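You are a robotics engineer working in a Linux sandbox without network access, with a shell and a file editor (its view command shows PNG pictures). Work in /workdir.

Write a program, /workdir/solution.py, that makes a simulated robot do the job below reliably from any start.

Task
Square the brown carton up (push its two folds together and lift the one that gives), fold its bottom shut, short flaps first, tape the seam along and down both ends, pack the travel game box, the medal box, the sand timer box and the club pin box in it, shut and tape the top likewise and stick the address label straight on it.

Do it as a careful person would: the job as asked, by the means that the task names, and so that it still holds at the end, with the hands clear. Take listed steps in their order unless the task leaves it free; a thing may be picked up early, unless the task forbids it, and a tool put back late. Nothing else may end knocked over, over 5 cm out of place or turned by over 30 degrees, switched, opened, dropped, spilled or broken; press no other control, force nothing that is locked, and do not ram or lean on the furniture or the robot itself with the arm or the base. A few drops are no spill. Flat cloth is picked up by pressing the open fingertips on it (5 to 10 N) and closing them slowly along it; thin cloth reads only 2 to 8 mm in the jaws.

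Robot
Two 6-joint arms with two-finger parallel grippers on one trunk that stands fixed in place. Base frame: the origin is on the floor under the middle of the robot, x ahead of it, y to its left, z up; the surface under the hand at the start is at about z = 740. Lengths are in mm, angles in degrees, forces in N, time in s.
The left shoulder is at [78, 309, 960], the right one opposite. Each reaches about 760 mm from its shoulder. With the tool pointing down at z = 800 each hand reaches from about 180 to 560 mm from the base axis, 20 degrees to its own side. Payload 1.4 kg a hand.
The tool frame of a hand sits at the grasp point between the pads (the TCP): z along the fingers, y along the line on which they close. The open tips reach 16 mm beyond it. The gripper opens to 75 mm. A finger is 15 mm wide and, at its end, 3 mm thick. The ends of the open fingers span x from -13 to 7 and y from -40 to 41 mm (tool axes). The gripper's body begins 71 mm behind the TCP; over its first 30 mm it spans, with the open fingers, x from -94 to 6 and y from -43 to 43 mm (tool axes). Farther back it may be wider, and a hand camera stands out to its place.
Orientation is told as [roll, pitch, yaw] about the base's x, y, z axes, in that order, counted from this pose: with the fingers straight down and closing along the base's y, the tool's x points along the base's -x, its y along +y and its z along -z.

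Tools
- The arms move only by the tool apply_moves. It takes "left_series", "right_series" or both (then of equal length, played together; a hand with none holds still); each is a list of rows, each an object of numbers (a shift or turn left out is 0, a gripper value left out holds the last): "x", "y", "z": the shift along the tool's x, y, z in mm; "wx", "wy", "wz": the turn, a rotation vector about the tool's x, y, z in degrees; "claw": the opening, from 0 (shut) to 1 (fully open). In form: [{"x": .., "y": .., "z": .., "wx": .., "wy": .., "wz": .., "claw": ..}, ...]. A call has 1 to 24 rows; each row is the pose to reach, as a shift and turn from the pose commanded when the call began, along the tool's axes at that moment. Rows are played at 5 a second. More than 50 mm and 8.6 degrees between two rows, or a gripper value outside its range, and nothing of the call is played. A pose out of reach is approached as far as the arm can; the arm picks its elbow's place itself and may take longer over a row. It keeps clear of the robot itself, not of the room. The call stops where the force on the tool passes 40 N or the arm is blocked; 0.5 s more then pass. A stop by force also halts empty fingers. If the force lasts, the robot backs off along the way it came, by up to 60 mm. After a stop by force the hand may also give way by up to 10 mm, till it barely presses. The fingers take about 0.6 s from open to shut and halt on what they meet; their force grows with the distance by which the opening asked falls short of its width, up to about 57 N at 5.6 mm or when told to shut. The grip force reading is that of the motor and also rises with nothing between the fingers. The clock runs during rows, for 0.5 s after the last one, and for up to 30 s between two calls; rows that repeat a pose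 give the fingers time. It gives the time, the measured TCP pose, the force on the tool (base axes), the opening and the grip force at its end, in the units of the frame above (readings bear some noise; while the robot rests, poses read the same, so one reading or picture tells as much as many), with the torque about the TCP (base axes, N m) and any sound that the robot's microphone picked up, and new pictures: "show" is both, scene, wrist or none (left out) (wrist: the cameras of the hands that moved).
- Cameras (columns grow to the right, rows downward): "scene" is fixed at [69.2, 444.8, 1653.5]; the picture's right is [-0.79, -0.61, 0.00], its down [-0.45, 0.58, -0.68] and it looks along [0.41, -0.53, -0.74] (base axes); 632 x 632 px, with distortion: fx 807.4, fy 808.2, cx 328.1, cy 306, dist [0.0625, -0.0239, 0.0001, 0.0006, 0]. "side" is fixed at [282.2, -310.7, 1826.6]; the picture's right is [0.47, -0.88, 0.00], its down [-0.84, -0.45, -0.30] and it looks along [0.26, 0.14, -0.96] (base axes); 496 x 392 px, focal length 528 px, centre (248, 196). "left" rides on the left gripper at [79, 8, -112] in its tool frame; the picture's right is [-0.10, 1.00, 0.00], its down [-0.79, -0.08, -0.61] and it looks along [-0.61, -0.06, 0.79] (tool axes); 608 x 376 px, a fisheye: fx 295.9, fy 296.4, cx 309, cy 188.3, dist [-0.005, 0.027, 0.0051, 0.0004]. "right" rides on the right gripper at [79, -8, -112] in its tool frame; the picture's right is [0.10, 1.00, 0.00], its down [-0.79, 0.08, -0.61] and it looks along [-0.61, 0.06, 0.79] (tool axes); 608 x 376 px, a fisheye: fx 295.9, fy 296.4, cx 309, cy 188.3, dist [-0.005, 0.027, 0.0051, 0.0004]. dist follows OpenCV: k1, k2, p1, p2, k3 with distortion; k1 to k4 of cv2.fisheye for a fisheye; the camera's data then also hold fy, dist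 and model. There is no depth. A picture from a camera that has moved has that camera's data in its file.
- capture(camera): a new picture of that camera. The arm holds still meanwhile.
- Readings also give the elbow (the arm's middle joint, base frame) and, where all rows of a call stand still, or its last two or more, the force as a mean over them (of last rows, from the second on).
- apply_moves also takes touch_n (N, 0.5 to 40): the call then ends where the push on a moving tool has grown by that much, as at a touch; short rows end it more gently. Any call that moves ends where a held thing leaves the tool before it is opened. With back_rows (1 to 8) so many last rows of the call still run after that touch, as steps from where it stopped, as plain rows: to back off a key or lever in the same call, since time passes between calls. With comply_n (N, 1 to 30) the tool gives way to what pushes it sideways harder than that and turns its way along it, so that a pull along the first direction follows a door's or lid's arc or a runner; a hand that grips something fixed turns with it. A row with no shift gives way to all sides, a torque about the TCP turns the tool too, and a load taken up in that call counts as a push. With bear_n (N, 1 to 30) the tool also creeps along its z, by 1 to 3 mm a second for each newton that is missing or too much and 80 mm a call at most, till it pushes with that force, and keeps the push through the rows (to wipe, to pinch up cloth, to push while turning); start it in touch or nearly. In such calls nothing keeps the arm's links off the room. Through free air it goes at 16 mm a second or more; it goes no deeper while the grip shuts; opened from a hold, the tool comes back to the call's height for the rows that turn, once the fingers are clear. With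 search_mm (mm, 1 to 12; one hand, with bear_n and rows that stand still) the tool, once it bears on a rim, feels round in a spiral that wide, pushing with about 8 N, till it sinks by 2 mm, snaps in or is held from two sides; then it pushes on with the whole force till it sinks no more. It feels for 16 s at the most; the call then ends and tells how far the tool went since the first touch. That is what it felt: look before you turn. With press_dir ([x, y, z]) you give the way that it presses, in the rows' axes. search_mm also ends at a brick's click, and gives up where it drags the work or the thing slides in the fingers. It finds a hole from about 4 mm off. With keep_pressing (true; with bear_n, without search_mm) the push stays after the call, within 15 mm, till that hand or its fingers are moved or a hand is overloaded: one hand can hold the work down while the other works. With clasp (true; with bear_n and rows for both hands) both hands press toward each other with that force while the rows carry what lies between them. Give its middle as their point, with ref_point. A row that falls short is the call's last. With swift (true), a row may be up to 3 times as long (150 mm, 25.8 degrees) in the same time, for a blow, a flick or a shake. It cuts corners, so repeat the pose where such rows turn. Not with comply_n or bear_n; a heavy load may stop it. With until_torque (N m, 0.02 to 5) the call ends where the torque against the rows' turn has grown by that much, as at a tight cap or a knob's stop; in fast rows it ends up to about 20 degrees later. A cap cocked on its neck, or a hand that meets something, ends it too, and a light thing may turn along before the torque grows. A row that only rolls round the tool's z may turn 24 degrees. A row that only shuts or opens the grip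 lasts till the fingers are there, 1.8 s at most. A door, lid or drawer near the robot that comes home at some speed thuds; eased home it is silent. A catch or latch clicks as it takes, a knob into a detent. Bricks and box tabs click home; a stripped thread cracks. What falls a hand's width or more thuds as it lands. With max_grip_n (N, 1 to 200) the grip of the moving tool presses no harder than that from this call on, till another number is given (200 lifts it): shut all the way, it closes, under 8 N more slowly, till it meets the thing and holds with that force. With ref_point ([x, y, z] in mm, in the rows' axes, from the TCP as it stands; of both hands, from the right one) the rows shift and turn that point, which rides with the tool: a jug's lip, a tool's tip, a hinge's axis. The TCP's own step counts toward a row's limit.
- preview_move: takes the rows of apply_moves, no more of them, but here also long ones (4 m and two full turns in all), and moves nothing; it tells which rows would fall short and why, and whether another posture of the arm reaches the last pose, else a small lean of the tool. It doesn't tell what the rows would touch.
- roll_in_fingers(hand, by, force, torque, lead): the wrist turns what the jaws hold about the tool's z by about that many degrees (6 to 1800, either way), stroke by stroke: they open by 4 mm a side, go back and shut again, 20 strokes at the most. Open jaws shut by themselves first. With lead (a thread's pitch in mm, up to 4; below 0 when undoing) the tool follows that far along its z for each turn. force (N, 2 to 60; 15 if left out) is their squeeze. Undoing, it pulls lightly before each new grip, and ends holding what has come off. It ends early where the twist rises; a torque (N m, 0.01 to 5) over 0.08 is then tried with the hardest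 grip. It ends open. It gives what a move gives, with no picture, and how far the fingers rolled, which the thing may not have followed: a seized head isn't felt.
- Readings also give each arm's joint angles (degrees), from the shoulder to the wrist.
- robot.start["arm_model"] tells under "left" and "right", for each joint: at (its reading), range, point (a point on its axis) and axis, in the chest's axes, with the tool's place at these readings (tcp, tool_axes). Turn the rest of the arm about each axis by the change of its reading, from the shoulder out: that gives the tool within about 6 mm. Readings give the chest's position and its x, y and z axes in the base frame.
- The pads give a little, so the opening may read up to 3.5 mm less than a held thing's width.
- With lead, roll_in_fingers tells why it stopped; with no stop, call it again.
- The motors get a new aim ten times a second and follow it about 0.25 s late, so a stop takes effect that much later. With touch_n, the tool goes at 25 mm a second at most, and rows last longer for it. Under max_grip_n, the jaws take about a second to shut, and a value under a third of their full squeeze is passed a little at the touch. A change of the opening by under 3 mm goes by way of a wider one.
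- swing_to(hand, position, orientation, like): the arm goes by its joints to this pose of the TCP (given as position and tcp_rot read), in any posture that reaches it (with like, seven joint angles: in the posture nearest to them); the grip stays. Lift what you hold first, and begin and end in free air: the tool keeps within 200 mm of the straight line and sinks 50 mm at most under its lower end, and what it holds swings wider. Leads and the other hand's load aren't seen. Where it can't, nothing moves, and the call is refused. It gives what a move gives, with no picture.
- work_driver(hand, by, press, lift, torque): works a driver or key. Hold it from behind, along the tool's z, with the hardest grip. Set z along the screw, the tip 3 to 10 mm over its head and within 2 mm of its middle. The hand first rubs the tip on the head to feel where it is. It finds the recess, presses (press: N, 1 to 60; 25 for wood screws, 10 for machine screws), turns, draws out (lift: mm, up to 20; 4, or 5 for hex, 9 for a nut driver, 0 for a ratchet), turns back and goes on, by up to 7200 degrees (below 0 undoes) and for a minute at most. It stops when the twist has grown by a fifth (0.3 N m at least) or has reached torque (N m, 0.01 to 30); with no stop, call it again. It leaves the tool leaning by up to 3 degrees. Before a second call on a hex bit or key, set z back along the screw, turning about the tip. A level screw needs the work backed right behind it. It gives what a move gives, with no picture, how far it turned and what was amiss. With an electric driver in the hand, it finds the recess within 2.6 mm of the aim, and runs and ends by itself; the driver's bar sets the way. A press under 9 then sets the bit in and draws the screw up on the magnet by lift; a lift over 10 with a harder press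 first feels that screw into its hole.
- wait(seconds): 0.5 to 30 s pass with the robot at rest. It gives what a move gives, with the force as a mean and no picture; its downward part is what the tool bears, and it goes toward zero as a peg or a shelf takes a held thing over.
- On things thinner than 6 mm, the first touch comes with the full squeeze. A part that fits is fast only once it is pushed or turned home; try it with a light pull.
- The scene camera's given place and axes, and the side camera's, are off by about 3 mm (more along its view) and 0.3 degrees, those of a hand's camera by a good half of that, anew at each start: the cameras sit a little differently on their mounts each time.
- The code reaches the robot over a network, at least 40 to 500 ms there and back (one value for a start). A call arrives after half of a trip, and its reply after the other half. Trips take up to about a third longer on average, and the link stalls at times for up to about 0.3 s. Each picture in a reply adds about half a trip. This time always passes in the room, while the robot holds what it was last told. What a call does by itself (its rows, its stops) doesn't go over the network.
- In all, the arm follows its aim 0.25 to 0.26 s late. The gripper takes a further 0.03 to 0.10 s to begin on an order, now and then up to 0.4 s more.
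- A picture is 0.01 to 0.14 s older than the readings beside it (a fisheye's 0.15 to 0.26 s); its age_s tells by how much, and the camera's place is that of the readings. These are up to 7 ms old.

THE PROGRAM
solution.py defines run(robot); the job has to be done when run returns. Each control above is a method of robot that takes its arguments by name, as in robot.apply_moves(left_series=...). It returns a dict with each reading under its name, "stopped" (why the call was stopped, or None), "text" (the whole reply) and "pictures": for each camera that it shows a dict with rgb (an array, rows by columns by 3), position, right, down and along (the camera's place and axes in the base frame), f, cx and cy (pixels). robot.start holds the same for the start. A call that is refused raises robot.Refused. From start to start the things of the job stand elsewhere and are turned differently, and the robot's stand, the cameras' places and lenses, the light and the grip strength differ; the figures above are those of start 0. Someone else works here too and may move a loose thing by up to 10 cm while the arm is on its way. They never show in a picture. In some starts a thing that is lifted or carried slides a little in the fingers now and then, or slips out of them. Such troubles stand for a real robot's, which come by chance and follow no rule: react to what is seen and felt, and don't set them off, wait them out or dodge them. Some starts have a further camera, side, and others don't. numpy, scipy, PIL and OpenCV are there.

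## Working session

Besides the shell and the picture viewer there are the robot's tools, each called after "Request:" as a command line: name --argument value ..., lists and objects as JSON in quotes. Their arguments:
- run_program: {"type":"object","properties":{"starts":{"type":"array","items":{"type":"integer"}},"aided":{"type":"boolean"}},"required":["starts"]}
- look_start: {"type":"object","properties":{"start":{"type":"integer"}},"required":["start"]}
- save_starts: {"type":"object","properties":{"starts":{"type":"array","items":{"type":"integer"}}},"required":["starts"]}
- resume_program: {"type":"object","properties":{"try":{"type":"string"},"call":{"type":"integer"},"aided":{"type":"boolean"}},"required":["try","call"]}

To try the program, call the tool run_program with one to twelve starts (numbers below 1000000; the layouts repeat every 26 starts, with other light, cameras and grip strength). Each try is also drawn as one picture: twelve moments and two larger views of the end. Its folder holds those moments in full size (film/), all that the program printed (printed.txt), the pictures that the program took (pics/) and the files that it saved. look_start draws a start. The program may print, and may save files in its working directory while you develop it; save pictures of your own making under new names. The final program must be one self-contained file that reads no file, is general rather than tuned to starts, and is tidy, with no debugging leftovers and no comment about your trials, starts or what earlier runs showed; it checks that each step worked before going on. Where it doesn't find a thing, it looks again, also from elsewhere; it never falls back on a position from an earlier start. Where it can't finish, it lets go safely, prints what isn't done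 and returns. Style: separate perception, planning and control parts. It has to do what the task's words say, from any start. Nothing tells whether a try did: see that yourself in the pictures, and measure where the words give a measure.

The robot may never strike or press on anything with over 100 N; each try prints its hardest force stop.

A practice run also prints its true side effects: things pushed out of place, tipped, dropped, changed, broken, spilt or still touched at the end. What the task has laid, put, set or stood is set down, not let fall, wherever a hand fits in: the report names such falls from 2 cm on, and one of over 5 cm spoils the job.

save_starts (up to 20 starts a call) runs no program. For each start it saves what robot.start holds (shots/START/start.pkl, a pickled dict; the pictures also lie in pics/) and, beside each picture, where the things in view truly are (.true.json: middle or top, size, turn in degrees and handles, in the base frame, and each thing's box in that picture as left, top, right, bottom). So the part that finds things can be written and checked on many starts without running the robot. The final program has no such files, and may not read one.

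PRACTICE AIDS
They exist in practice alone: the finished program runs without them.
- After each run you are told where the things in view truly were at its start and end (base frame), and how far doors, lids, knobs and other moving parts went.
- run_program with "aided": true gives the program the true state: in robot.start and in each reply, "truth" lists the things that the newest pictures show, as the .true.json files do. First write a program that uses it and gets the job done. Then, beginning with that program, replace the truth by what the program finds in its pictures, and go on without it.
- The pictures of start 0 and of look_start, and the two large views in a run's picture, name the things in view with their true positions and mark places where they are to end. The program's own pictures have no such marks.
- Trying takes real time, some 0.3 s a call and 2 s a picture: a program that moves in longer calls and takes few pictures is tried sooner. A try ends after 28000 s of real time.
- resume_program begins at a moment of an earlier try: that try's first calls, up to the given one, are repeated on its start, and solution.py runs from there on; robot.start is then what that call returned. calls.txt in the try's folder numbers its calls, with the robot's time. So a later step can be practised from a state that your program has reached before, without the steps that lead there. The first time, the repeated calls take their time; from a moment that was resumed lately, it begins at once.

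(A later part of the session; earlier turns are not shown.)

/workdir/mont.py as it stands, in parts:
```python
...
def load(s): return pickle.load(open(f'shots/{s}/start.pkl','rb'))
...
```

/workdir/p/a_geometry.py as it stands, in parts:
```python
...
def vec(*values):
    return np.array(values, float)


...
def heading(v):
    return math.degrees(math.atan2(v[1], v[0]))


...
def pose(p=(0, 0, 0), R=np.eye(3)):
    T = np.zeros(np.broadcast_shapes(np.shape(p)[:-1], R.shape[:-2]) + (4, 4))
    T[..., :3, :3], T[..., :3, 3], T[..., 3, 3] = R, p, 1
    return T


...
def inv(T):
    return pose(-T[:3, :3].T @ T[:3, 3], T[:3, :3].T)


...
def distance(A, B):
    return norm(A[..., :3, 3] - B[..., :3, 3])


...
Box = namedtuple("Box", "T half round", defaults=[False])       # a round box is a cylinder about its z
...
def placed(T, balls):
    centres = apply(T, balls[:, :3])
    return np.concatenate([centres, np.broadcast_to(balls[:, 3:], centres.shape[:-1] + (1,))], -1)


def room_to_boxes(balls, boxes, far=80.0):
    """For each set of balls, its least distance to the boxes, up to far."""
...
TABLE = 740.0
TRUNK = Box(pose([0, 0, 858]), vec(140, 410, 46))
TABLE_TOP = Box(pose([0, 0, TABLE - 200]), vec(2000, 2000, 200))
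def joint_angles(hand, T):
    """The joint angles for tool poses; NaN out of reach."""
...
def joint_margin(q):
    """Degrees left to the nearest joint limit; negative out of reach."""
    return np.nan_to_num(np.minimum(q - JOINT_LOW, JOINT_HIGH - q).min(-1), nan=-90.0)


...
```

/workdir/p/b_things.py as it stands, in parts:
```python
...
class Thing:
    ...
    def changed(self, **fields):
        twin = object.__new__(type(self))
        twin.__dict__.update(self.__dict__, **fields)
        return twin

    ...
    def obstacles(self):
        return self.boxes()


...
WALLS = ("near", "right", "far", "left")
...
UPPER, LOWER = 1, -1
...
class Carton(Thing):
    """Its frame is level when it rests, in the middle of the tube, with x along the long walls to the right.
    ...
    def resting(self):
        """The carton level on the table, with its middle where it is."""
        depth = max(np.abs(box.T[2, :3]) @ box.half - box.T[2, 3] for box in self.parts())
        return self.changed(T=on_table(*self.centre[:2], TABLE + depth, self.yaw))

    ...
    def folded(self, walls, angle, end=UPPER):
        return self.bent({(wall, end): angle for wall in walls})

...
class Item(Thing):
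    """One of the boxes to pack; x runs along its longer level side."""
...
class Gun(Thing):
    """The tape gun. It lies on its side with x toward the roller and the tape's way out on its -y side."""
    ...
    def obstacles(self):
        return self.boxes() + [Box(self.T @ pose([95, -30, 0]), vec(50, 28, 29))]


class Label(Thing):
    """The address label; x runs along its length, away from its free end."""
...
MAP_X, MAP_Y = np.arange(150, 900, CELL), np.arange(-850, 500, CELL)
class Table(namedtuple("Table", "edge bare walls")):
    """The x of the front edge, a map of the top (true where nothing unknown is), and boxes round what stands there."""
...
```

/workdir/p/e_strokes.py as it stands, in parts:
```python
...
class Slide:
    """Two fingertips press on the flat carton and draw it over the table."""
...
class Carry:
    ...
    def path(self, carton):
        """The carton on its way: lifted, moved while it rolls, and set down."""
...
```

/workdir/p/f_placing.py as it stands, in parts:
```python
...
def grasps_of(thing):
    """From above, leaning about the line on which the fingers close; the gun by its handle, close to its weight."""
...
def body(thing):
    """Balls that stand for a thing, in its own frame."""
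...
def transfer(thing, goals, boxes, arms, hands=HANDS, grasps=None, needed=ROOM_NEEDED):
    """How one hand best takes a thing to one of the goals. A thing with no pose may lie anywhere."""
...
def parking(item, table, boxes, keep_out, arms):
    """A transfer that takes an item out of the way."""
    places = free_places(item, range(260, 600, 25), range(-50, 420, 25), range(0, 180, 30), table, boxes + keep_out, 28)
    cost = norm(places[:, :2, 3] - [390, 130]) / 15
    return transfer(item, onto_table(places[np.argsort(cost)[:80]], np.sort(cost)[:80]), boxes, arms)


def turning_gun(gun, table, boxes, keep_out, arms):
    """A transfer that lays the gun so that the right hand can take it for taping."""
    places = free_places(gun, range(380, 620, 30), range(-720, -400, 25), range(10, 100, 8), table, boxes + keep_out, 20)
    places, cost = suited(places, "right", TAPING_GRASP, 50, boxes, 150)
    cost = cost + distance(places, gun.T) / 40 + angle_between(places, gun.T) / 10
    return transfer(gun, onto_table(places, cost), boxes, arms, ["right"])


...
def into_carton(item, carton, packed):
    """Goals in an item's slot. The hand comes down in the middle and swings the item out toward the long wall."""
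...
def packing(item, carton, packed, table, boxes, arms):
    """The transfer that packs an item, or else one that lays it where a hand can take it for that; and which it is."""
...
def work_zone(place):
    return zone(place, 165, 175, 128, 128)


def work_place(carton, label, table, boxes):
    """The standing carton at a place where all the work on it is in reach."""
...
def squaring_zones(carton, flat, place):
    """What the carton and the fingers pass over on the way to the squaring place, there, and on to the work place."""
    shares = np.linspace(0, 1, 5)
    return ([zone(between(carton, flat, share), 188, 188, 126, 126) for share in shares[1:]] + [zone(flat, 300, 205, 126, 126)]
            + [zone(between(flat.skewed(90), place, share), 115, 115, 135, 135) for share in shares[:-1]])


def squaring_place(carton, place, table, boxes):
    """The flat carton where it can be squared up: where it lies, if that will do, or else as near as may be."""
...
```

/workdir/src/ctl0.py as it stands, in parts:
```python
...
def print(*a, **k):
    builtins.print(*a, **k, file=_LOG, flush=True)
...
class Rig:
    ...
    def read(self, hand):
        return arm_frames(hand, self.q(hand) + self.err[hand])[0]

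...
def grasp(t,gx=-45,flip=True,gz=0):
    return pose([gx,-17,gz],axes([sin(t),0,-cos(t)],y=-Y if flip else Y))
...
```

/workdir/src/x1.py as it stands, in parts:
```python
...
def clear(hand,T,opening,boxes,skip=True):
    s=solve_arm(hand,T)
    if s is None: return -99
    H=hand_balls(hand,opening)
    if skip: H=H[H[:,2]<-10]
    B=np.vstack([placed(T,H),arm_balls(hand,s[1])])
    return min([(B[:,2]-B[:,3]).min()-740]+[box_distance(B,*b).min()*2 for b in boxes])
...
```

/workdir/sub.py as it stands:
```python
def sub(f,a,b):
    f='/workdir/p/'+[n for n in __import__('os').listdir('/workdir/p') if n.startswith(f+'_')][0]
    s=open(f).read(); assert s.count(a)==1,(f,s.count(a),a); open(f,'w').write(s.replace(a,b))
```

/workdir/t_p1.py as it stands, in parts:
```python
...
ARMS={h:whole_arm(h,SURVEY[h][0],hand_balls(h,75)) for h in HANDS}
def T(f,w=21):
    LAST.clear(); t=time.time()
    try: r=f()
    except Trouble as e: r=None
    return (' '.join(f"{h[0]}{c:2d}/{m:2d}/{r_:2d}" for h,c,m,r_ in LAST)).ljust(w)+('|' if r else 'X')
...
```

```bash
cd /workdir; cat p/x_job.py p/z_dev.py pu.py t_p1.py t_lay2.py sub.py l.sh v.py c.py
```

```text
# =============================================================================
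# THE JOB
# =============================================================================
# Joint angles from which the hands' cameras see the table from many sides. The first of each is its rest.
SURVEY = {
    "left": np.array([[8, -31, 126, 65, 80, -25], [-24, -39, 147, 69, 35, 62], [34, 51, 57, 43, 50, 74],
                      [42, -2, 134, 10, 113, -39], [45, -36, 145, 41, 103, 64]], float),
    "right": np.array([[7, -28, 125, 59, 88, 19], [-4, -22, 131, 42, 55, -25], [-1, -26, 130, 54, 57, 47],
                       [-1, 33, 79, 55, 108, -1], [80, -16, 141, 54, 142, -83]], float)}
UNSEEN = [TRUNK, Box(pose([0, 0, TABLE]), vec(2000, 2000, 100)), Box(pose([1150, 0, TABLE]), vec(500, 2000, 300))]


class Job:
    def __init__(self, robot):
        self.calibration = Calibration()
        self.arms = Arms(robot, self.calibration)

    def survey(self):
        def visit(hand, q):
            self.arms.travel(hand, Aim(Posture(hand, q).tool), UNSEEN, opening=0)

        for hand in HANDS:
            visit(hand, SURVEY[hand][0])
        views = self.arms.look("scene", "side", *HANDS)
        for hand in HANDS:
            for q in SURVEY[hand][1:]:
                visit(hand, q)
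                views += self.arms.look(hand)
            visit(hand, SURVEY[hand][0])

    def steps(self):
        return [("survey", self.survey)]


# ---- DEV ----
import builtins, pickle, glob, os, time, traceback
np.set_printoptions(precision=1, suppress=True, linewidth=200)
_LOG = open("log.txt", "a")
def log(*a): builtins.print(f"[{Spy.n}]", *a, file=_LOG, flush=True)
class Spy:
    n = 0; truth = {}; fresh = []; now = 0
    def __init__(self, robot): self.robot, self.start, self.Refused = robot, robot.start, robot.Refused
    def __getattr__(self, name):
        def call(**k):
            r = getattr(self.robot, name)(**k); Spy.n += 1; Spy.now = r.get("time", Spy.now)
            for t in r.get("truth") or []: Spy.truth[t["name"]] = t; Spy.fresh.append(t["name"])
            extra = [l for l in r["text"].split("\n") if l and not l.startswith(("stops so", "time", "left_", "right_", "chest", "left joints", "right joints", "taken"))]
            if extra and name != "capture": log("TEXT", extra)
            return r
        return call
_look = Arms.look
def _spy_look(self, *cameras):
    Spy.truth = {}
    n = Spy.n; views = _look(self, *cameras)
    with open("views.pkl", "ab") as f:
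        for i, v in enumerate(views):
            pickle.dump(dict(n=n + i + 1, first=n + 1, camera=v.camera, joints=v.joints, shapes=v.shapes, errors=dict(self.calibration.errors), truth=dict(Spy.truth)), f)
    return views
Arms.look = _spy_look
_travel = Arms.travel
def _spy_travel(self, hand, *a, **k):
    _travel(self, hand, *a, **k)
    if VERBOSE > 1 or norm(self.miss(hand)) > 7: log("travel", hand, "miss", self.miss(hand), f"{angle_between(self.aim[hand].T, self.tool(hand)):.1f}")
Arms.travel = _spy_travel
def _pack(o):
    if isinstance(o, (Thing, Calibration)): return ("@obj", type(o).__name__, _pack(o.__dict__))
    if isinstance(o, tuple) and hasattr(o, "_fields"): return ("@nt", type(o).__name__, _pack(list(o)))
    if isinstance(o, dict): return {k: _pack(v) for k, v in o.items() if k != "pictures"}
    if isinstance(o, (list, tuple)): return type(o)(_pack(v) for v in o)
    return o
def _unpack(o):
    if isinstance(o, tuple) and o and isinstance(o[0], str) and o[0] == "@obj":
        t = object.__new__(globals()[o[1]]); t.__dict__.update(_unpack(o[2])); return t
    if isinstance(o, tuple) and o and isinstance(o[0], str) and o[0] == "@nt": return globals()[o[1]](*_unpack(o[2]))
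    if isinstance(o, dict): return {k: _unpack(v) for k, v in o.items()}
    if isinstance(o, (list, tuple)): return type(o)(_unpack(v) for v in o)
    return o
def run(robot):
    spy = Spy(robot); job = Job(spy); first = 0; saved = {}
    if RESUME:
        saved = pickle.load(open(glob.glob(f"/workdir/runs/{RESUME[0]}*")[0] + "/steps.pkl", "rb"))
        saved = {k: v for k, v in saved.items() if k <= RESUME[1]}
        first, state, arms = _unpack(saved[RESUME[1]]); Spy.n = RESUME[1]
        job.__dict__.update(state); job.arms.__dict__.update(arms); job.arms.calibration = job.calibration
    for i, (name, step) in list(enumerate(job.steps()))[first:STOP]:
        t0 = time.process_time(); log("==", i, name, f"t={Spy.now:.0f}")
        try: job.attempt(step) if hasattr(job, "attempt") else step()
        except Exception:
            log("FAILED", traceback.format_exc()[-900:]); builtins.print("FAILED", name); return
        saved[Spy.n] = _pack((i + 1, {k: v for k, v in job.__dict__.items() if k != "arms"}, {k: v for k, v in job.arms.__dict__.items() if k not in ("robot", "calibration")}))
        pickle.dump(saved, open("steps.pkl", "wb")); log(f"   done, cpu {time.process_time() - t0:.0f}")
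    builtins.print("all done", Spy.n, Spy.now)
import sys,os,json,glob,pickle,time
for _f in sorted(glob.glob('/workdir/p/[a-y]_*.py')): exec(compile(open(_f).read(),_f,'exec'))
np.set_printoptions(precision=1,suppress=True,linewidth=180)
def show(ims,cols=2,scale=1):
    ims=[cv2.resize(i,None,fx=scale,fy=scale,interpolation=cv2.INTER_AREA if scale<1 else cv2.INTER_CUBIC) for i in ims]
    rows=[ims[i:i+cols] for i in range(0,len(ims),cols)]
    rows=[np.hstack([np.pad(i,((0,max(j.shape[0] for j in r)-i.shape[0]),(0,0),(0,0))) for i in r]) for r in rows]
    W=max(r.shape[1] for r in rows)
    cv2.imwrite('/workdir/view/a.jpg',np.vstack([np.pad(r,((0,0),(0,W-r.shape[1]),(0,0))) for r in rows]),[cv2.IMWRITE_JPEG_QUALITY,90])
def overlay(v,things,zoom=1,mask=True,tag=''):
    im=cv2.resize(v.rgb[:,:,::-1].copy(),None,fx=zoom,fy=zoom,interpolation=cv2.INTER_CUBIC)
    if mask:
        cs,_=cv2.findContours(np.uint8(v.blind),cv2.RETR_LIST,cv2.CHAIN_APPROX_SIMPLE); cv2.drawContours(im,[(c*zoom).astype(np.int32) for c in cs],-1,(255,255,0),1)
    for t in things:
        if t is None: continue
        for u in (v.project(outline(t,v).points)+.5)*zoom-.5:
            if np.abs(u).max()<3000: cv2.circle(im,(int(u[0]*8),int(u[1]*8)),7,(255,0,255),-1,cv2.LINE_AA,3)
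    cv2.putText(im,str(tag),(4,16),0,.55,(0,0,255),2)
    return im
def start_views(s,cams=('scene','side','left','right')):
    S=pickle.load(open(f'/workdir/shots/{s}/start.pkl','rb')); cal=Calibration()
    J={h:np.delete(S[h+'_joint angles'],2) for h in HANDS}
    return [View(c,S['pictures'][c],J,{h:(75,np.zeros((0,4))) for h in HANDS},cal) for c in cams]
def start_truth(s):
    T={}
    for c in ('scene','side','left','right'): T.update({t['name']:t for t in json.load(open(f'/workdir/shots/{s%26}/pics/000_{c}.true.json'))['things']})
    return T
def true_place(T,n):
    if n not in T: return None
    t=T[n]; c=vec(*t['centre']); yaw=t['yaw']
    if n=='brown carton': c=c+75*level(yaw)
    if n=='address label': yaw+=90
    return c,yaw
def err(thing,T,n):
    if thing is None: return 'NONE'.ljust(12)
    p=true_place(T,n)
    if p is None: return '?'.ljust(12)
    d=thing.centre-p[0]; return f"{d[0]:3.0f},{d[1]:3.0f},{wrap(thing.yaw-p[1],180 if 'box' in n else 360):3.0f} "
def run_views(d,cal=None,fresh=False):
    d=glob.glob(f'/workdir/runs/{d}*')[0]; out=[]; f=open(d+'/views.pkl','rb'); metas=[]
    while True:
        try: metas.append(pickle.load(f))
        except EOFError: break
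    files=sorted(p for p in glob.glob(d+'/pics/*.png') if not os.path.basename(p).startswith('000'))
    files.sort(key=lambda p:int(os.path.basename(p).split('_')[0]))
    for m,p in zip(metas,files[-len(metas):] if len(files)>=len(metas) else files):
        assert p.endswith(m['camera']+'.png'),(p,m['camera']); m['file']=p
    return metas
def load_view(m,cal=None):
    if cal is None: cal=Calibration(); cal.errors=dict(m['errors'])
    d=json.load(open(m['file'][:-4]+'.json')); d['rgb']=cv2.imread(m['file'])[:,:,::-1].copy()
    return View(m['camera'],d,m['joints'],m['shapes'],cal)
def cached44(s):
    o=pickle.load(open('/workdir/cache44.pkl','rb'))[s]; M=run_views(f'044_start{s}'); cal=Calibration(); cal.errors=o['err']; V=[load_view(m,cal) for m in M]
    for v,e in zip(V,o['own']): v.own_error=e; v.update()
    return V,Carton(0,0,0).changed(T=o['c']),Gun(o['g']),Label(o['l'])
def exec_dev():
    for _f in sorted(glob.glob('/workdir/p/[a-y]_*.py')): exec(compile(open(_f).read().replace('#D ',''),_f,'exec'),globals())
exec(open('pu.py').read()); exec_dev()
B=[TRUNK,TABLE_TOP]
ARMS={h:whole_arm(h,SURVEY[h][0],hand_balls(h,75)) for h in HANDS}
def T(f,w=21):
    LAST.clear(); t=time.time()
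    try: r=f()
    except Trouble as e: r=None
    return (' '.join(f"{h[0]}{c:2d}/{m:2d}/{r_:2d}" for h,c,m,r_ in LAST)).ljust(w)+('|' if r else 'X')
def up(x,y,yaw,fl): return Carton(x,y,yaw).skewed(90).rolled().at(x,y,yaw).folded(WALLS,fl,LOWER).resting()
def hold(c):
    h=Holding(c,B); balls=[]
    for s,z,l in ((20,12,0),(100,12,0),(100,12,30),(100,12,52),(132,12,52),(126,-60,52),(130,-60,35)):
        T_=roller_aim(c,TAPING_GRASP,s,z,l).T; balls.append(whole_arm('right',joint_angles('right',T_),np.vstack([hand_balls('right',22),placed(inv(TAPING_GRASP),Gun.BALLS)])))
    h.plan_aside(c,B,np.vstack(balls)); return h
if __name__=='__main__':
 t0=time.time()
 for name,fl in (('bottom',0),('top',90)):
  print(name,'short, crease l, crease r, hold, (carry)')
  for yaw in (-44,-52):
    for x in (400,440):
      for y in (-140,-220):
        c=up(x,y,yaw,fl); ly=c.folded(WALLS,90).rolled()
        print(yaw,x,y,T(lambda:Folding(c,SHORT,B),19),*[T(lambda:Creasing(c.folded(SHORT,55),w,B,ARMS),19) for w in SHORT],T(lambda:hold(c),19),
          *([T(lambda:Carry(Carton(*p).skewed(90),c,90,B),19) for p in ((400,-260,-90),(530,-290,-80))] if not fl else [T(lambda:Carry(ly,ly,90,B),19)]))
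 print(time.time()-t0)
exec(open('pu.py').read())
L={}
for s in range(26):
    V=start_views(s,('scene','side')); T=start_truth(s); g=find_gun(V)
    its={n:Item(n,on_table(*true_place(T,n)[0],true_place(T,n)[1])) for n in Item.SIZES}
    p=true_place(T,'brown carton'); c=Carton(p[0][0],p[0][1],p[1]) if p else find_flat_carton(V)
    p=true_place(T,'address label'); l=Label(on_table(*p[0],p[1]))
    scr=[b for t in [*its.values(),c,l]+([g] if g else []) for b in t.obstacles()]
    tb=find_table(V,scr)
    print(s,'gun',g and (g.centre[:2],round(g.yaw)),'edge',tb.edge,'leaf',min([w.T[0,3]-155 for w in tb.walls]+[999]))
    L[s]=dict(c=(*c.centre[:2],c.yaw),g=g and g.T,l=l.T,its={n:i.T for n,i in its.items()},tb=(tb.edge,tb.bare,[tuple(w) for w in tb.walls]))
pickle.dump(L,open('layouts.pkl','wb'))
def sub(f,a,b):
    f='/workdir/p/'+[n for n in __import__('os').listdir('/workdir/p') if n.startswith(f+'_')][0]
    s=open(f).read(); assert s.count(a)==1,(f,s.count(a),a); open(f,'w').write(s.replace(a,b))
#!/bin/bash
d=$(ls -d /workdir/runs/* | tail -1); cat $d/log.txt
#!/usr/bin/env python3
"""v.py RUN pattern [cols] [scale] [start:stop]: montage of pictures of a run"""
import sys,glob,cv2,numpy as np,os
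run=sorted(glob.glob('/workdir/runs/*'))[-1] if sys.argv[1]=='l' else glob.glob(f'/workdir/runs/{int(sys.argv[1]):03d}_*')[0]
fs=[]
for p in sys.argv[2].split(','): fs+=sorted(glob.glob(f'{run}/{p}'))
cols=int(sys.argv[3]) if len(sys.argv)>3 else 3
sc=float(sys.argv[4]) if len(sys.argv)>4 else 1
if len(sys.argv)>5: fs=eval('fs[%s]'%sys.argv[5])
ims=[]
for f in fs:
    im=cv2.imread(f);im=cv2.resize(im,None,fx=sc,fy=sc,interpolation=cv2.INTER_AREA if sc<1 else cv2.INTER_CUBIC)
    cv2.putText(im,os.path.basename(f)[:-4],(4,14),0,.5,(0,0,255),1);ims.append(im)
rows=[ims[i:i+cols] for i in range(0,len(ims),cols)]
rows=[np.hstack([np.pad(i,((0,max(j.shape[0] for j in r)-i.shape[0]),(0,0),(0,0))) for i in r]) for r in rows]
W=max(r.shape[1] for r in rows)
out=np.vstack([np.pad(r,((0,0),(0,W-r.shape[1]),(0,0))) for r in rows])
cv2.imwrite('/workdir/view/a.jpg',out,[cv2.IMWRITE_JPEG_QUALITY,92]);print(run,len(fs),out.shape)
#!/usr/bin/env python3
"""c.py RUN pattern cols scale x0 y0 x1 y1 [slice]: cropped montage"""
import sys,glob,cv2,os
from util import show
run=sorted(glob.glob('/workdir/runs/*'))[-1] if sys.argv[1]=='l' else glob.glob(f'/workdir/runs/{int(sys.argv[1]):03d}_*')[0]
fs=[]
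for p in sys.argv[2].split(','): fs+=sorted(glob.glob(f'{run}/{p}'))
if len(sys.argv)>9: fs=eval('fs[%s]'%sys.argv[9])
sc=float(sys.argv[4]);x0,y0,x1,y1=map(int,sys.argv[5:9]);ims=[]
for f in fs:
    im=cv2.resize(cv2.imread(f)[y0:y1,x0:x1],None,fx=sc,fy=sc,interpolation=cv2.INTER_CUBIC);cv2.putText(im,os.path.basename(f)[:-4],(4,14),0,.5,(0,0,255),1);ims.append(im)
show(ims,int(sys.argv[3]))
```

View /workdir/start0/pics/000_side.png

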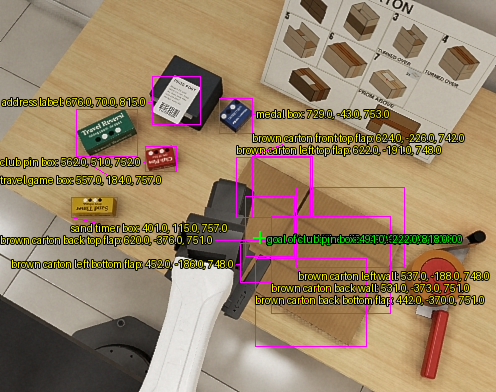

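View /workdir/start0/pics/000_scene.png

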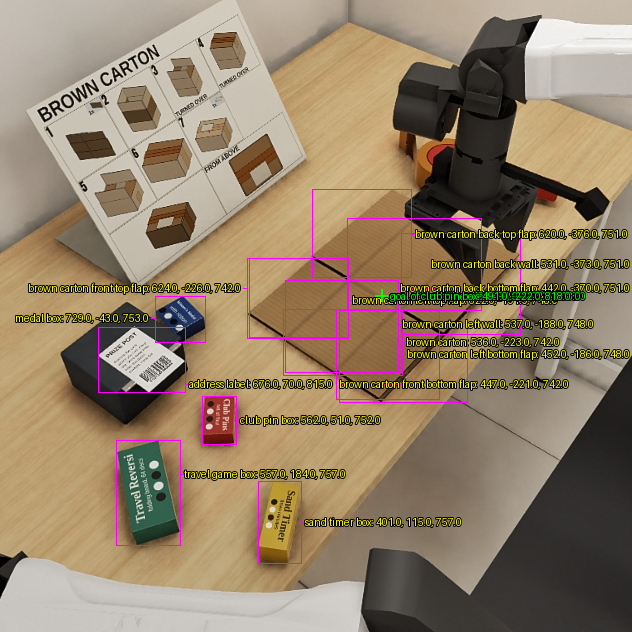

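```bash
cd /workdir; timeout 100 python3 -c "
exec(open('pu.py').read())
L=pickle.load(open('layouts.pkl','rb'))
for s,o in L.items():
    f=lambda T:'(%4.0f,%4.0f,%4.0f)'%(T[0,3],T[1,3],heading(T[:3,0])) if T is not None else 'None'
    print(s,'c(%4.0f,%4.0f,%4.0f)'%o['c'],'g',f(o['g']),'l',f(o['l']),*[f(T) for T in o['its'].values()],int(o['tb'][0]))
"; ls exp src; ls runs | tail -12
```

```text
0 c( 533,-298, -92) g ( 561,-582,  11) l ( 676,  70,   0) ( 557, 184, -33) ( 729, -43, 168) ( 401, 115, 119) ( 562,  51, 130) 345
1 c( 361,-263, -89) g ( 523,-597,  17) l ( 611, 100,   2) ( 500, 101,-171) ( 473, 218,-105) ( 291, 223,  99) ( 322,  82,-174) 255
2 c( 385,-242, -88) g ( 435,-531,   6) l ( 557,  58,  23) ( 379,  27, -18) ( 262,  83,-108) ( 281, 183, 102) ( 408, 209,  37) 195
3 c( 454,-189, -91) g ( 562,-506,   0) l ( 574,  48,  26) ( 476,  76,  94) ( 374,  46, -87) ( 500, 250, -27) ( 374, 148, -85) 250
4 c( 495,-218,  -9) g ( 603,-595,   9) l ( 589,  47,   3) ( 501, 105, -81) ( 407,   8, -93) ( 375, 100, -91) ( 328, -12, -16) 250
5 c( 525,-186, -78) g ( 574,-470,   6) l ( 647, 187,   8) ( 551, 203,  91) ( 464,  95, -61) ( 533, 319,   4) ( 369, 214, -44) 300
6 c( 445,-252,-101) g ( 501,-561,   5) l ( 625, 115,  16) ( 531,  16, -95) ( 450,  52, -78) ( 372, 162,  75) ( 537, 144,  99) 295
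7 c( 411,-194, -88) g ( 525,-465,  14) l ( 570, 241, -14) ( 480,  95,  79) ( 358,  73,  84) ( 367, 286,  18) ( 350, 208,-100) 250
8 c( 444,-133, -50) g ( 530,-484,  25) l ( 610, 114,  -2) ( 483, 118,  23) ( 525, 246, 132) ( 353, 319, 139) ( 285, 226, 174) 250
9 c( 535,-260, -90) g ( 563,-584,  11) l ( 676,  70,   0) ( 584, 148,  73) ( 542,  43, -10) ( 426, 167, -89) ( 405, -28,-140) 350
10 c( 491,-333, -74) g ( 597,-664,  26) l ( 624, -24,  19) ( 527, -18, -80) ( 678,-156,-158) ( 355, 165,-100) ( 404,  36, -37) 290
11 c( 485,-210, -90) g ( 513,-538,  11) l ( 626, 120,   0) ( 506,  54, 152) ( 658, -40,-140) ( 354, 153,-110) ( 526, 227, -94) 300
12 c( 440,-278, -75) g ( 554,-596,  32) l ( 667,  47,  23) ( 465,  37,-105) ( 557, 198,-170) ( 412, 163, -64) ( 350, -14, -39) 290
13 c( 476,-303,-101) g ( 518,-632,  21) l ( 568, 154,  -5) ( 415, -30,-149) ( 535,  20, 107) ( 400, 150,-129) ( 293, -10, -94) 250
14 c( 435,-210, -90) g ( 468,-537,  11) l ( 576, 120,   0) ( 530, 232, 179) ( 467,  23, 122) ( 414, 152, -31) ( 294,  83,-119) 255
15 c( 477,-289, -86) g ( 626,-627,  13) l ( 635, 153,  10) ( 585, -20, 167) ( 698, -82,-157) ( 432, -21,  49) ( 422, 196,  91) 255
16 c( 405,-251, -79) g ( 538,-588,   6) l ( 560, 149,   8) ( 465,  44, -99) ( 434, 210, 133) ( 391,  41,  86) ( 306,  90,  20) 250
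17 c( 496,-333, -77) g ( 498,-614,  24) l ( 640,  64,  21) ( 538, -31, -86) ( 439,   6,-177) ( 490, 120,  35) ( 371,-101,   2) 285
18 c( 531,-318, -73) g ( 567,-620,  10) l ( 556,   9,  13) ( 467, -25, -80) ( 383,-106,  -8) ( 366,  21,  56) ( 426, 141, -32) 245
19 c( 385,-260, -90) g ( 415,-579,  10) l ( 526,  70,   0) ( 277,   9,-129) ( 562, -93, -63) ( 274, 145, 165) ( 452, 147,-104) 205
20 c( 479,-244, -99) g ( 510,-568,  11) l ( 630, 114,  -3) ( 509,  54,-117) ( 363,   6, -92) ( 468, 196,  33) ( 365,  96,  31) 255
21 c( 422,-310, -83) g ( 496,-611,   8) l ( 565, -61, -22) ( 451,  80, -75) ( 383, -56, -71) ( 330,  70, -37) ( 302, -48, -82) 245
22 c( 421,-269, -49) g ( 509,-530,  -6) l ( 556, 108, -12) ( 446,  70, -97) ( 318, 102,  91) ( 431, 244,   8) ( 319,   0, 170) 200
23 c( 518,-244, -21) g ( 497,-477,   6) l ( 625, 213, -31) ( 519,  80, -95) ( 400,   9,-128) ( 513, 303,  62) ( 398, 109,  -1) 280
24 c( 435,-181,-102) g ( 576,-452,  34) l ( 637, 157,  20) ( 534,  97, -93) ( 440,  73, 121) ( 399, 254, -26) ( 534, 317,   9) 300
25 c( 515,-229, -70) g ( 448,-495,  -2) l ( 577, 176, -16) ( 454, 104, -75) ( 372, 259, -18) ( 314, 122,-166) ( 611,  44,-176) 155
exp:
e1.py
e10.py
e11.py
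e12.py
e13.py
e14.py
e15.py
e16.py
e17.py
e18.py
e19.py
e2.py
e20.py
e21.py
e22.py
e23.py
e24.py
e25.py
e26.py
e27.py
e28.py
e29.py
e3.py
e30.py
e4.py
e5.py
e6.py
e7.py
e8.py
e9.py

src:
body.py
ctl0.py
edge0.py
geom.py
vk.py
x1.py
043_start30
043_start33
043_start36
043_start47
044_start26
044_start27
044_start30
044_start33
044_start36
044_start47
044_start48
044_start51
```

```bash
cd /workdir; cat > t_plan.py <<'EOF'
exec(open('t_p1.py').read().split("if __name__")[0])
L=pickle.load(open('layouts.pkl','rb'))
def layout(s):
    o=L[s]; edge=245 if s==25 else o['tb'][0]
    bare=np.ones((len(MAP_X),len(MAP_Y)),bool); bare[:,MAP_Y>340]=False; bare[MAP_X>edge+450]=False
    walls=[Box(pose([edge+450+155,-290,TABLE]),vec(155,190,260))]
    things={'carton':Carton(*o['c']),'gun':Gun(o['g']),'label':Label(o['l']),**{n:Item(n,T) for n,T in o['its'].items()}}
    return things,Table(edge,bare,walls)
def P(T): return '(%3.0f,%4.0f,%4.0f)'%(T[0,3],T[1,3],heading(T[:3,0]))
def one(s):
    th,tb=layout(s); out=[f'{s:2d}']; t0=time.process_time()
    def boxes(*wo): return [TRUNK,TABLE_TOP]+tb.walls+[b for n,t in th.items() if n not in wo for b in t.obstacles()]
    try:
        fixed=boxes('carton',*Item.SIZES)
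        W=work_place(th['carton'],th['label'],tb,fixed); out.append('W'+P(W.T))
        flat=squaring_place(th['carton'],W,tb,fixed); moved=distance(flat.T,th['carton'].T)>1 or abs(flat.yaw-th['carton'].yaw)>1
        out.append('S'+P(th['carton'].T)+('->'+P(flat.T) if moved else ''))
        keep=squaring_zones(th['carton'],flat,W)+[work_zone(W)]
        for n in Item.SIZES:
            if room_to_boxes(placed(th[n].T,body(th[n])),keep)<0:
                tr=parking(th[n],tb,boxes(n),keep,ARMS); th[n]=th[n].changed(T=tr.path[-1]); out.append(f'park {n[:5]} {tr.hand[0]}{tr.cost:.0f}')
        if moved: Slide(th['carton'],flat,boxes('carton'))
        th['carton']=W
        g=th['gun']; m=joint_margin(joint_angles('right',g.T@TAPING_GRASP)); out.append(f'gun m{m:.0f}')
        if m<6:
            tr=turning_gun(g,tb,boxes('gun'),[work_zone(W)],ARMS); out.append(f'{P(tr.path[-1])}c{tr.cost:.0f}')
        c=W.folded(WALLS,90,LOWER).resting(); th['carton']=c; packed={}
        for n in Item.SIZES:
            o=n[:5]
            for k in range(4):
                tr,fin=packing(th[n],c,packed,tb,boxes(n,'carton'),ARMS); th[n]=th[n].changed(T=tr.path[-1]); o+=f' {tr.hand[0]}{tr.cost:.0f}'
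                if fin: break
            else: o+='!!'
            packed[n]=th[n]; out.append(o)
    except Trouble as e: out.append('FAIL '+str(e))
    print(*out,f'{time.process_time()-t0:.0f}s',flush=True)
if __name__=='__main__':
    for s in eval(sys.argv[1]): one(s)
EOF
export OMP_NUM_THREADS=1; (timeout 500 python3 t_plan.py 'range(0,26,2)' > o0.txt 2>&1 & timeout 500 python3 t_plan.py 'range(1,26,2)' > o1.txt 2>&1; wait); sort -n o0.txt o1.txt
```

```text
 0 W(440,-170, -57) S(533,-298, -92)->(533,-298, -80) gun m-10 (500,-520,  42)c6 FAIL there is no free place in reach 2s
 1 W(410,-170, -57) S(361,-263, -89) gun m2 (470,-595,  34)c3 trave l12 r26 medal l2 r26 FAIL the right hand has no room or no reach 6s
 2 W(410,-170, -57) S(385,-242, -88) park trave l9 park medal l2 gun m-7 (440,-520,  34)c3 trave l0 r24 medal l0 r26 FAIL the right hand has no room or no reach 7s
 3 W(410,-170, -57) S(454,-189, -91)->(394,-189, -90) park trave l15 park medal l6 gun m-31 (500,-495,  42)c6 trave l0 r24 medal l0 r26 FAIL the right hand has no room or no reach 7s
 4 W(410,-170, -57) S(495,-218,  -9)->(395,-218, -70) park medal l5 park sand  l7 park club  l9 gun m-15 (470,-595,  34)c7 trave l6 r24 medal l0 r26 FAIL the right hand has no room or no reach 7s
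 5 W(410,-170, -57) S(525,-186, -78) park medal l6 gun m-29 (530,-470,  50)c6 trave l8 r24 medal l4 r26 FAIL the right hand has no room or no reach 8s
 6 W(410,-170, -57) S(445,-252,-101) park trave l15 park medal l11 gun m-14 (470,-570,  34)c4 trave l13 r24 medal l4 r26 FAIL the right hand has no room or no reach 8s
 7 W(410,-170, -57) S(411,-194, -88)->(411,-194, -80) park trave l8 park medal l14 gun m-15 (500,-495,  42)c4 trave l0 r24 medal l2 r26 FAIL the right hand has no room or no reach 8s
 8 W(410,-170, -57) S(444,-133, -50)->(444,-133, -60) FAIL the right hand has no reach 1s
 9 W(440,-170, -57) S(535,-260, -90)->(535,-260, -80) park medal l13 park club  l10 gun m-10 (500,-520,  42)c6 FAIL the right hand has no room or no reach 2s
10 W(410,-170, -57) S(491,-333, -74) park trave l12 park club  l6 gun m-90 FAIL the right hand has no reach 1s
11 W(410,-170, -57) S(485,-210, -90)->(485,-210, -80) park trave l10 gun m-9 (470,-570,  34)c4 trave l10 r24 medal r14 r26 FAIL the right hand has no room or no reach 5s
12 W(410,-170, -57) S(440,-278, -75) park trave l10 park club  r4 gun m13 trave l63 r27 medal l21 r26 FAIL the right hand has no room or no reach 7s
13 W(410,-170, -57) S(476,-303,-101) park trave l6 park medal l8 park club  r5 gun m11 trave l83 r72 r72 r72!! medal l9 r62 sand  l12 r30 club  r23 15s
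14 W(410,-170, -57) S(435,-210, -90)->(435,-210, -80) park medal l8 park club  l8 gun m-5 (440,-545,  34)c3 trave l5 r24 medal l0 r26 FAIL the right hand has no room or no reach 6s
15 W(410,-170, -57) S(477,-289, -86) park trave l8 park sand  l6 gun m-9 (440,-645,  26)c11 trave r32 FAIL the right hand has no room or no reach 3s
16 W(410,-170, -57) S(405,-251, -79) park trave l7 park sand  l1 gun m-14 (470,-595,  34)c5 trave l14 r24 medal l14 r26 FAIL the right hand has no room or no reach 6s
17 W(410,-170, -57) S(496,-333, -77)->(496,-313, -77) park trave l6 park medal l8 park club  l10 gun m15 trave l2 r24 medal l1 r26 FAIL the right hand has no room or no reach 8s
18 W(410,-170, -57) S(531,-318, -73)->(451,-318, -73) park trave l7 park medal r9 park sand  l8 gun m-8 (440,-645,  26)c5 trave l7 r24 medal r28 FAIL the right hand has no room or no reach 7s
19 W(410,-170, -57) S(385,-260, -90)->(385,-260, -80) park trave l6 gun m6 (410,-595,  26)c2 trave l0 r24 FAIL the right hand has no reach 5s
20 W(410,-170, -57) S(479,-244, -99) park trave l9 park medal l9 gun m-7 (470,-570,  34)c4 trave l32 r25 medal l2 r26 FAIL the right hand has no room or no reach 7s
21 W(410,-170, -57) S(422,-310, -83)->(402,-330, -83) park medal l4 park club  l7 gun m-5 (470,-595,  34)c4 trave r35 r25 medal l11 r28 FAIL the right hand has no room or no reach 8s
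22 W(410,-170, -57) S(421,-269, -49)->(421,-269, -60) park trave l3 park club  l6 gun m-32 (470,-570,  34)c6 trave r5 r24 medal r30 FAIL the right hand has no room or no reach 6s
23 W(410,-170, -57) FAIL there is no room to square the carton 1s
24 W(410,-170, -57) S(435,-181,-102) park trave l14 FAIL the right hand has no reach 1s
25 W(410,-170, -57) S(515,-229, -70)->(455,-149, -80) park trave l10 park sand  l7 gun m-23 (440,-520,  34)c5 trave l0 r24 medal l0 r26 FAIL the right hand has no room or no reach 8s
```

```bash
cd /workdir; cat > t_pk.py <<'EOF'
exec(open('t_plan.py').read().split("if __name__=='__main__':\n    for s")[0])
def ideal(n,c,packed):
    it=Item(n,np.eye(4)); g=grasps_of(it); g=Grasps(*(f[g.width==it.size[1]] for f in g)); LAST.clear()
    tr=transfer(it.changed(T=None),into_carton(it,c,packed),B+c.boxes()+[b for t in packed.values() for b in t.boxes()],ARMS,grasps=g,needed=-8)
    return tr,min(LAST,key=lambda l:l[1])
for x,y,yaw in ((410,-170,-57),(410,-200,-57),(425,-200,-57),(440,-230,-57),(425,-230,-50),(440,-260,-50)):
    c=up(x,y,yaw,90); packed={}; o=[]
    for n in Item.SIZES:
        try:
            tr,l=ideal(n,c,packed); packed[n]=Item(n,tr.path[-1]); p=inv(c.T)@tr.path[-1]
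            o.append(f"{l} s{p[0,3]:.0f} n{p[1,3]:.0f} t{math.degrees(math.asin(p[2,1])):.0f} l{math.degrees(math.asin(tr.grasp[0,2])):.0f}")
        except Trouble: o.append('X')
    print(x,y,yaw,*o,sep=' | ')
EOF
OMP_NUM_THREADS=1 timeout 300 python3 t_pk.py
```

```text
410 | -170 | -57 | ('right', 23, 18, 9) s4 n31 t14 l0 | ('right', 26, 21, 12) s-0 n28 t14 l-0 | ('right', 48, 21, -2) s0 n-26 t0 l-0 | ('right', 25, 21, 6) s-0 n-26 t-5 l-0
410 | -200 | -57 | ('right', 23, 18, 9) s4 n31 t14 l0 | ('right', 26, 16, 12) s0 n28 t14 l-0 | ('right', 48, 16, -2) s0 n-26 t0 l-0 | ('right', 25, 16, 6) s0 n-26 t-5 l-0
425 | -200 | -57 | ('right', 23, 17, 9) s4 n31 t14 l0 | ('right', 26, 15, 12) s0 n28 t14 l-0 | ('right', 48, 19, -2) s0 n-26 t0 l0 | ('right', 25, 20, 6) s0 n-26 t-5 l0
440 | -230 | -57 | ('right', 23, 16, 9) s4 n31 t14 l0 | ('right', 27, 16, 12) s-0 n28 t14 l0 | ('right', 48, 17, -2) s0 n-26 t0 l0 | ('right', 25, 18, 6) s0 n-26 t-5 l0
425 | -230 | -50 | ('right', 23, 16, 9) s4 n31 t14 l0 | ('right', 27, 18, 12) s0 n28 t14 l0 | ('right', 48, 18, -2) s-0 n-26 t0 l0 | ('right', 25, 19, 6) s-0 n-26 t-5 l0
440 | -260 | -50 | ('right', 25, 18, 8) s-0 n31 t14 l5 | ('right', 27, 16, 12) s0 n28 t14 l0 | ('right', 48, 16, -2) s0 n-26 t0 l0 | ('right', 25, 18, 6) s0 n-26 t-5 l0
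```

```bash
cd /workdir; python3 - <<'EOF'
from sub import sub
sub('f','''"sand timer box": (None, -26.0), "club pin box": ("sand timer box", -26.0)}''','''"sand timer box": (None, -36.0), "club pin box": ("sand timer box", -36.0)}''')
EOF
sed -i 's/packed\[n\]=Item(n,tr.path\[-1\]); p=/packed[n]=Item(n,on_table(*tr.path[-1][:2,3],TABLE+7+Item.SIZES[n][2]\/2+34*(n[0] in "mc"),yaw)); p=/' t_pk.py; OMP_NUM_THREADS=1 timeout 300 python3 t_pk.py
```

```text
410 | -170 | -57 | ('right', 23, 18, 9) s4 n31 t14 l0 | ('right', 27, 19, 12) s-0 n28 t14 l0 | ('right', 43, 19, 0) s-0 n-36 t-5 l0 | ('right', 34, 20, 6) s-0 n-33 t-10 l0
410 | -200 | -57 | ('right', 23, 18, 9) s4 n31 t14 l0 | ('right', 27, 17, 12) s0 n28 t14 l-0 | ('right', 43, 20, 0) s0 n-36 t-5 l0 | ('right', 32, 22, 7) s4 n-36 t-14 l5
425 | -200 | -57 | ('right', 23, 17, 9) s4 n31 t14 l0 | ('right', 27, 18, 12) s0 n28 t14 l0 | ('right', 43, 18, 0) s0 n-36 t-5 l0 | ('right', 32, 21, 7) s4 n-36 t-14 l5
440 | -230 | -57 | ('right', 23, 16, 9) s4 n31 t14 l0 | ('right', 27, 17, 12) s-0 n28 t14 l0 | ('right', 43, 17, 0) s0 n-36 t-5 l0 | ('right', 29, 20, 8) s4 n-36 t-14 l5
425 | -230 | -50 | ('right', 23, 16, 9) s4 n31 t14 l0 | ('right', 27, 18, 12) s0 n28 t14 l0 | ('right', 42, 17, 2) s-0 n-33 t-5 l0 | ('right', 27, 19, 9) s0 n-30 t-10 l0
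440 | -260 | -50 | ('right', 25, 18, 8) s-0 n31 t14 l5 | ('right', 27, 16, 12) s0 n28 t14 l0 | ('right', 44, 15, 0) s0 n-36 t-5 l0 | ('right', 29, 20, 8) s4 n-36 t-14 l5
```

```bash
cd /workdir; python3 - <<'EOF'
from sub import sub
sub('f','''"sand timer box": (None, -36.0), "club pin box": ("sand timer box", -36.0)}''','''"sand timer box": (None, -30.0), "club pin box": ("sand timer box", -30.0)}''')
EOF
wc -l exp/e{5,9,10,11,12,22,23,24,25,27,29,30}.py | tail -13; cat exp/e5.py exp/e11.py exp/e22.py
```

```text
   22 exp/e5.py
   14 exp/e9.py
   18 exp/e10.py
   19 exp/e11.py
   21 exp/e12.py
   49 exp/e22.py
   20 exp/e23.py
   16 exp/e24.py
   22 exp/e25.py
   28 exp/e27.py
   15 exp/e29.py
   16 exp/e30.py
  260 total
def run(robot):
    g = Rig(robot)
    cx, ya, yb = 385, -75, -295
    Z_ = lambda s,t: vec(0.1,-s*sin(t),-cos(t))
    L = lambda y,z,f=(0,0,0): tip([cx,y,z], Z_(1,33), x=[-1,0,0], point=vec(0,0,16), force=f)
    R = lambda y,z,t,f=(0,0,0): tip([cx,y,z], Z_(-1,t), x=[-1,0,0], point=vec(0,5,9), force=f)
    K=["right wall","left wall"]
    g.go(left=[L(-62,900),L(-62,770)], right=[R(-380,860,5),R(-456,800,5),R(-456,770,5)], claw={"left":0,"right":0})
    g.go(left=L(-64,741), right=R(-456,751,5), hold=2,step=10); g.tell()
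    g.go(left=L(-72,741,(0,-2,-3)), right=R(-445,751,5,(0,3,0)), step=4); g.tell("in")
    def at(th,f,down=0):
        C=vec(0,yb-150*cos(th),743.5+150*sin(th)); d=unit(vec(0,ya,743.5)-C); a=math.degrees(math.asin(-d[2]))
        P=C-d*3.5*(th>10)+Z*2.5*(th<=10)
        return L(-72,741,-d*f*[1,1,0]-Z*3), R(P[1],P[2],min(5,12-a),d*f-Z*down)
    for ths,fs in (([2],[12]),([5],[12]),([5],[18]),([8],[22]),([12,20],[20,16]),([30,40,50],[12,9,7]),([60,70,80,90],[6,5,5,5])):
        w=[at(t,f,1.0*(t>25)) for t,f in zip(ths,fs)]
        g.go(left=[a for a,b in w],right=[b for a,b in w],step=8); g.tell(f"{ths[-1]} {fs[-1]}"); g.look("side",K)
    g.go(left=L(-20,800))
    w=[at(t,4,3) for t in (100,110)]
    g.go(right=[b for a,b in w],step=8); g.tell(); g.look("side",K)
    g.go(right=R(-300,920,-10),step=8); g.look("side",K)
    g.wait(10); g.look("side",K)
def run(robot):
    g = Rig(robot, state=(14,17))
    cx, ya, yb = 385, -175, -395
    Z_ = lambda s,t: vec(0.1,-s*sin(t),-cos(t))
    K=["right wall","left wall"]
    R = lambda y,z,t,f=(0,0,0): tip([cx,y,z], Z_(-1,t), x=[-1,0,0], point=vec(0,5,9), force=f)
    a,b=g.aim["left"],g.aim["right"]
    g.go(left=tip([cx,-70,757], vec(0.2,-0.6,-0.75), x=[-1,0,0],force=(0,-2,0)),right=Aim(b.T,(0,2.5,-3),b.point),step=6); g.tell(); g.look("side",K)
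    g.go(left=tip([cx,-168,757], vec(0.3,-0.65,-0.7), x=[-1,0,0],force=(0,-4,0)),right=Aim(shifted(b.T,[0,-100,0]),(0,2.5,-3),b.point),step=10); g.tell(); g.look("side",K)
    def at(th,f):
        return R(yb-150*cos(th)-1,743.5+150*sin(th)+3,-25,f)
    g.go(right=at(100,(0,1,-5)),step=8); g.tell(); g.look("side",K)
    g.go(left=[shifted(g.aim["left"].T,[0,70,50]),tip_pose([330,200,950],-Z,x=-X)])
    for top in (140,150):
        g.go(right=[at(t,(0,0.5,-3)) for t in range(105,top+1,5)],step=10,hold=1); g.tell("top",["right"]); g.look("side",K)
        g.go(right=[at(t,(0,0,-2)) for t in range(top,104,-5)],step=10); g.tell("back",["right"]); g.look("side",K)
        g.go(right=[at(t,(0,0,-1)) for t in range(100,84,-5)],step=6); g.look("side",K)
        g.go(right=shifted(g.aim["right"].T,[0,-10,20]),step=5); g.look("side",K)
        g.go(right=[at(80,(0,0,-1)),at(90,(0,1,-4)),at(100,(0,1,-4))] if top==140 else shifted(g.aim["right"].T,[0,-40,40]),step=6); g.look("side",K)
def run(robot):
    g = Rig(robot, state=(32,113))
    KEY=["bottom flap"]
    K=Kpose(420,-170,-50,90,866)
    W={"right":"front","left":"back"}
    d=-K[:3,0]; n=flap_pt(K,"front",-1,0,0)[1]
    O={h:g.aim[h].T[:3,:3] for h in HANDS}
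    def moved(A,h): return Aim(A.T,A.force,A.point*[1,0,1] if h=="right" else A.point)
    def both(P,a,s=1,off=0):
        B="left" if P=="right" else "right"
        A=push_flap(K,W[P],-1,a,O[P],r=61,torque=430*s,off=off,drag=0.0)
        n=flap_pt(K,W[P],-1,0,0)[1]
        return {P:moved(A,P),B:moved(back_wall(K,W[B],-1,O[B],max(0,0.9*A.force@n),off=off,h=-12 if B=="left" else 25),B)}
    def seq(ws,**k): g.go(**{h:[w[h] for w in ws] for h in HANDS},**k)
    bias={h:np.zeros(3) for h in HANDS}
    def servo(w,gain=0.7):
        seq([{h:Aim(shifted(A.T,bias[h]),A.force,A.point) for h,A in w.items()}],step=8)
        e={h:apply(A.T,A.point)-apply(g.read(h),A.point) for h,A in w.items()}
        for h in w: bias[h]+=gain*e[h]
        print(g.n,*[f"{h[0]} e{e[h]} F{g.force(h)}" for h in HANDS])
        return e
    for P in ("left","right"):
        for h in HANDS: bias[h][:]=0
        servo(both(P,0,0,18)); servo(both(P,0,0,4))
        servo(both(P,3,0.5)); 
        a=8
        for i in range(20):
            e=servo(both(P,a,min(1,0.5+a/30)))[P]
            lag=e@flap_pt(K,W[P],-1,a,0)[1]
            if i%3==0: g.look("side",KEY)
            if a>=90: break
            if lag<6: a=min(90,a+(7 if a<20 else 11))
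        g.wait(10); g.look("side",KEY)
        seq([both(P,a,0) for a in range(90,19,-10)]+[both(P,0,0,18)],step=15,hold=1); g.look("side",KEY)
    g.go(right=shifted(g.aim["right"].T,[0,-100,20]),left=shifted(g.aim["left"].T,[30,30,60]))
    BX=Kboxes(K,{("left",-1):90,("right",-1):90,("back",-1):50,("front",-1):50})+STUFF19+GUN19
    Hd=lambda z,f=0: tip(apply(K,[-75,0,0])*[1,1,0]+Z*z,-d*sin(45)-Z*cos(45),y=n,force=(0,0,-f),point=vec(0,0,17))
    if joint_margin("left",Hd(985).T)<3: n=-n
    travel(g,"left",Hd(990).T,BX,1); g.look("side",KEY)
    g.go(left=[Hd(965,1),Hd(950,4),Hd(922,8)],step=8,hold=1); g.tell("hold",["left"]); g.look("side",KEY)
    g.go(left=Hd(922,13),step=8,hold=1); g.tell("hold",["left"]); g.look("side",KEY); g.look("left")
    G=pose([414,-586,769],turn(Z,10))
    H=grasp(30,-55,gz=-3)
    travel(g,"right",shifted(G@H,80*Z),BX,0.7); g.tell("at gun")
    g.go(right=G@H,step=15,hold=2)
    g.grip("right",0); g.tell("shut",["right"])
    g.load["right"]=(4.2,apply(inv(H),[20,0,0]))
    g.go(right=shifted(G@H,200*Z),step=25)
    g.look("side",KEY+["gun"]); g.look("scene",["gun"]); g.look("right")
```

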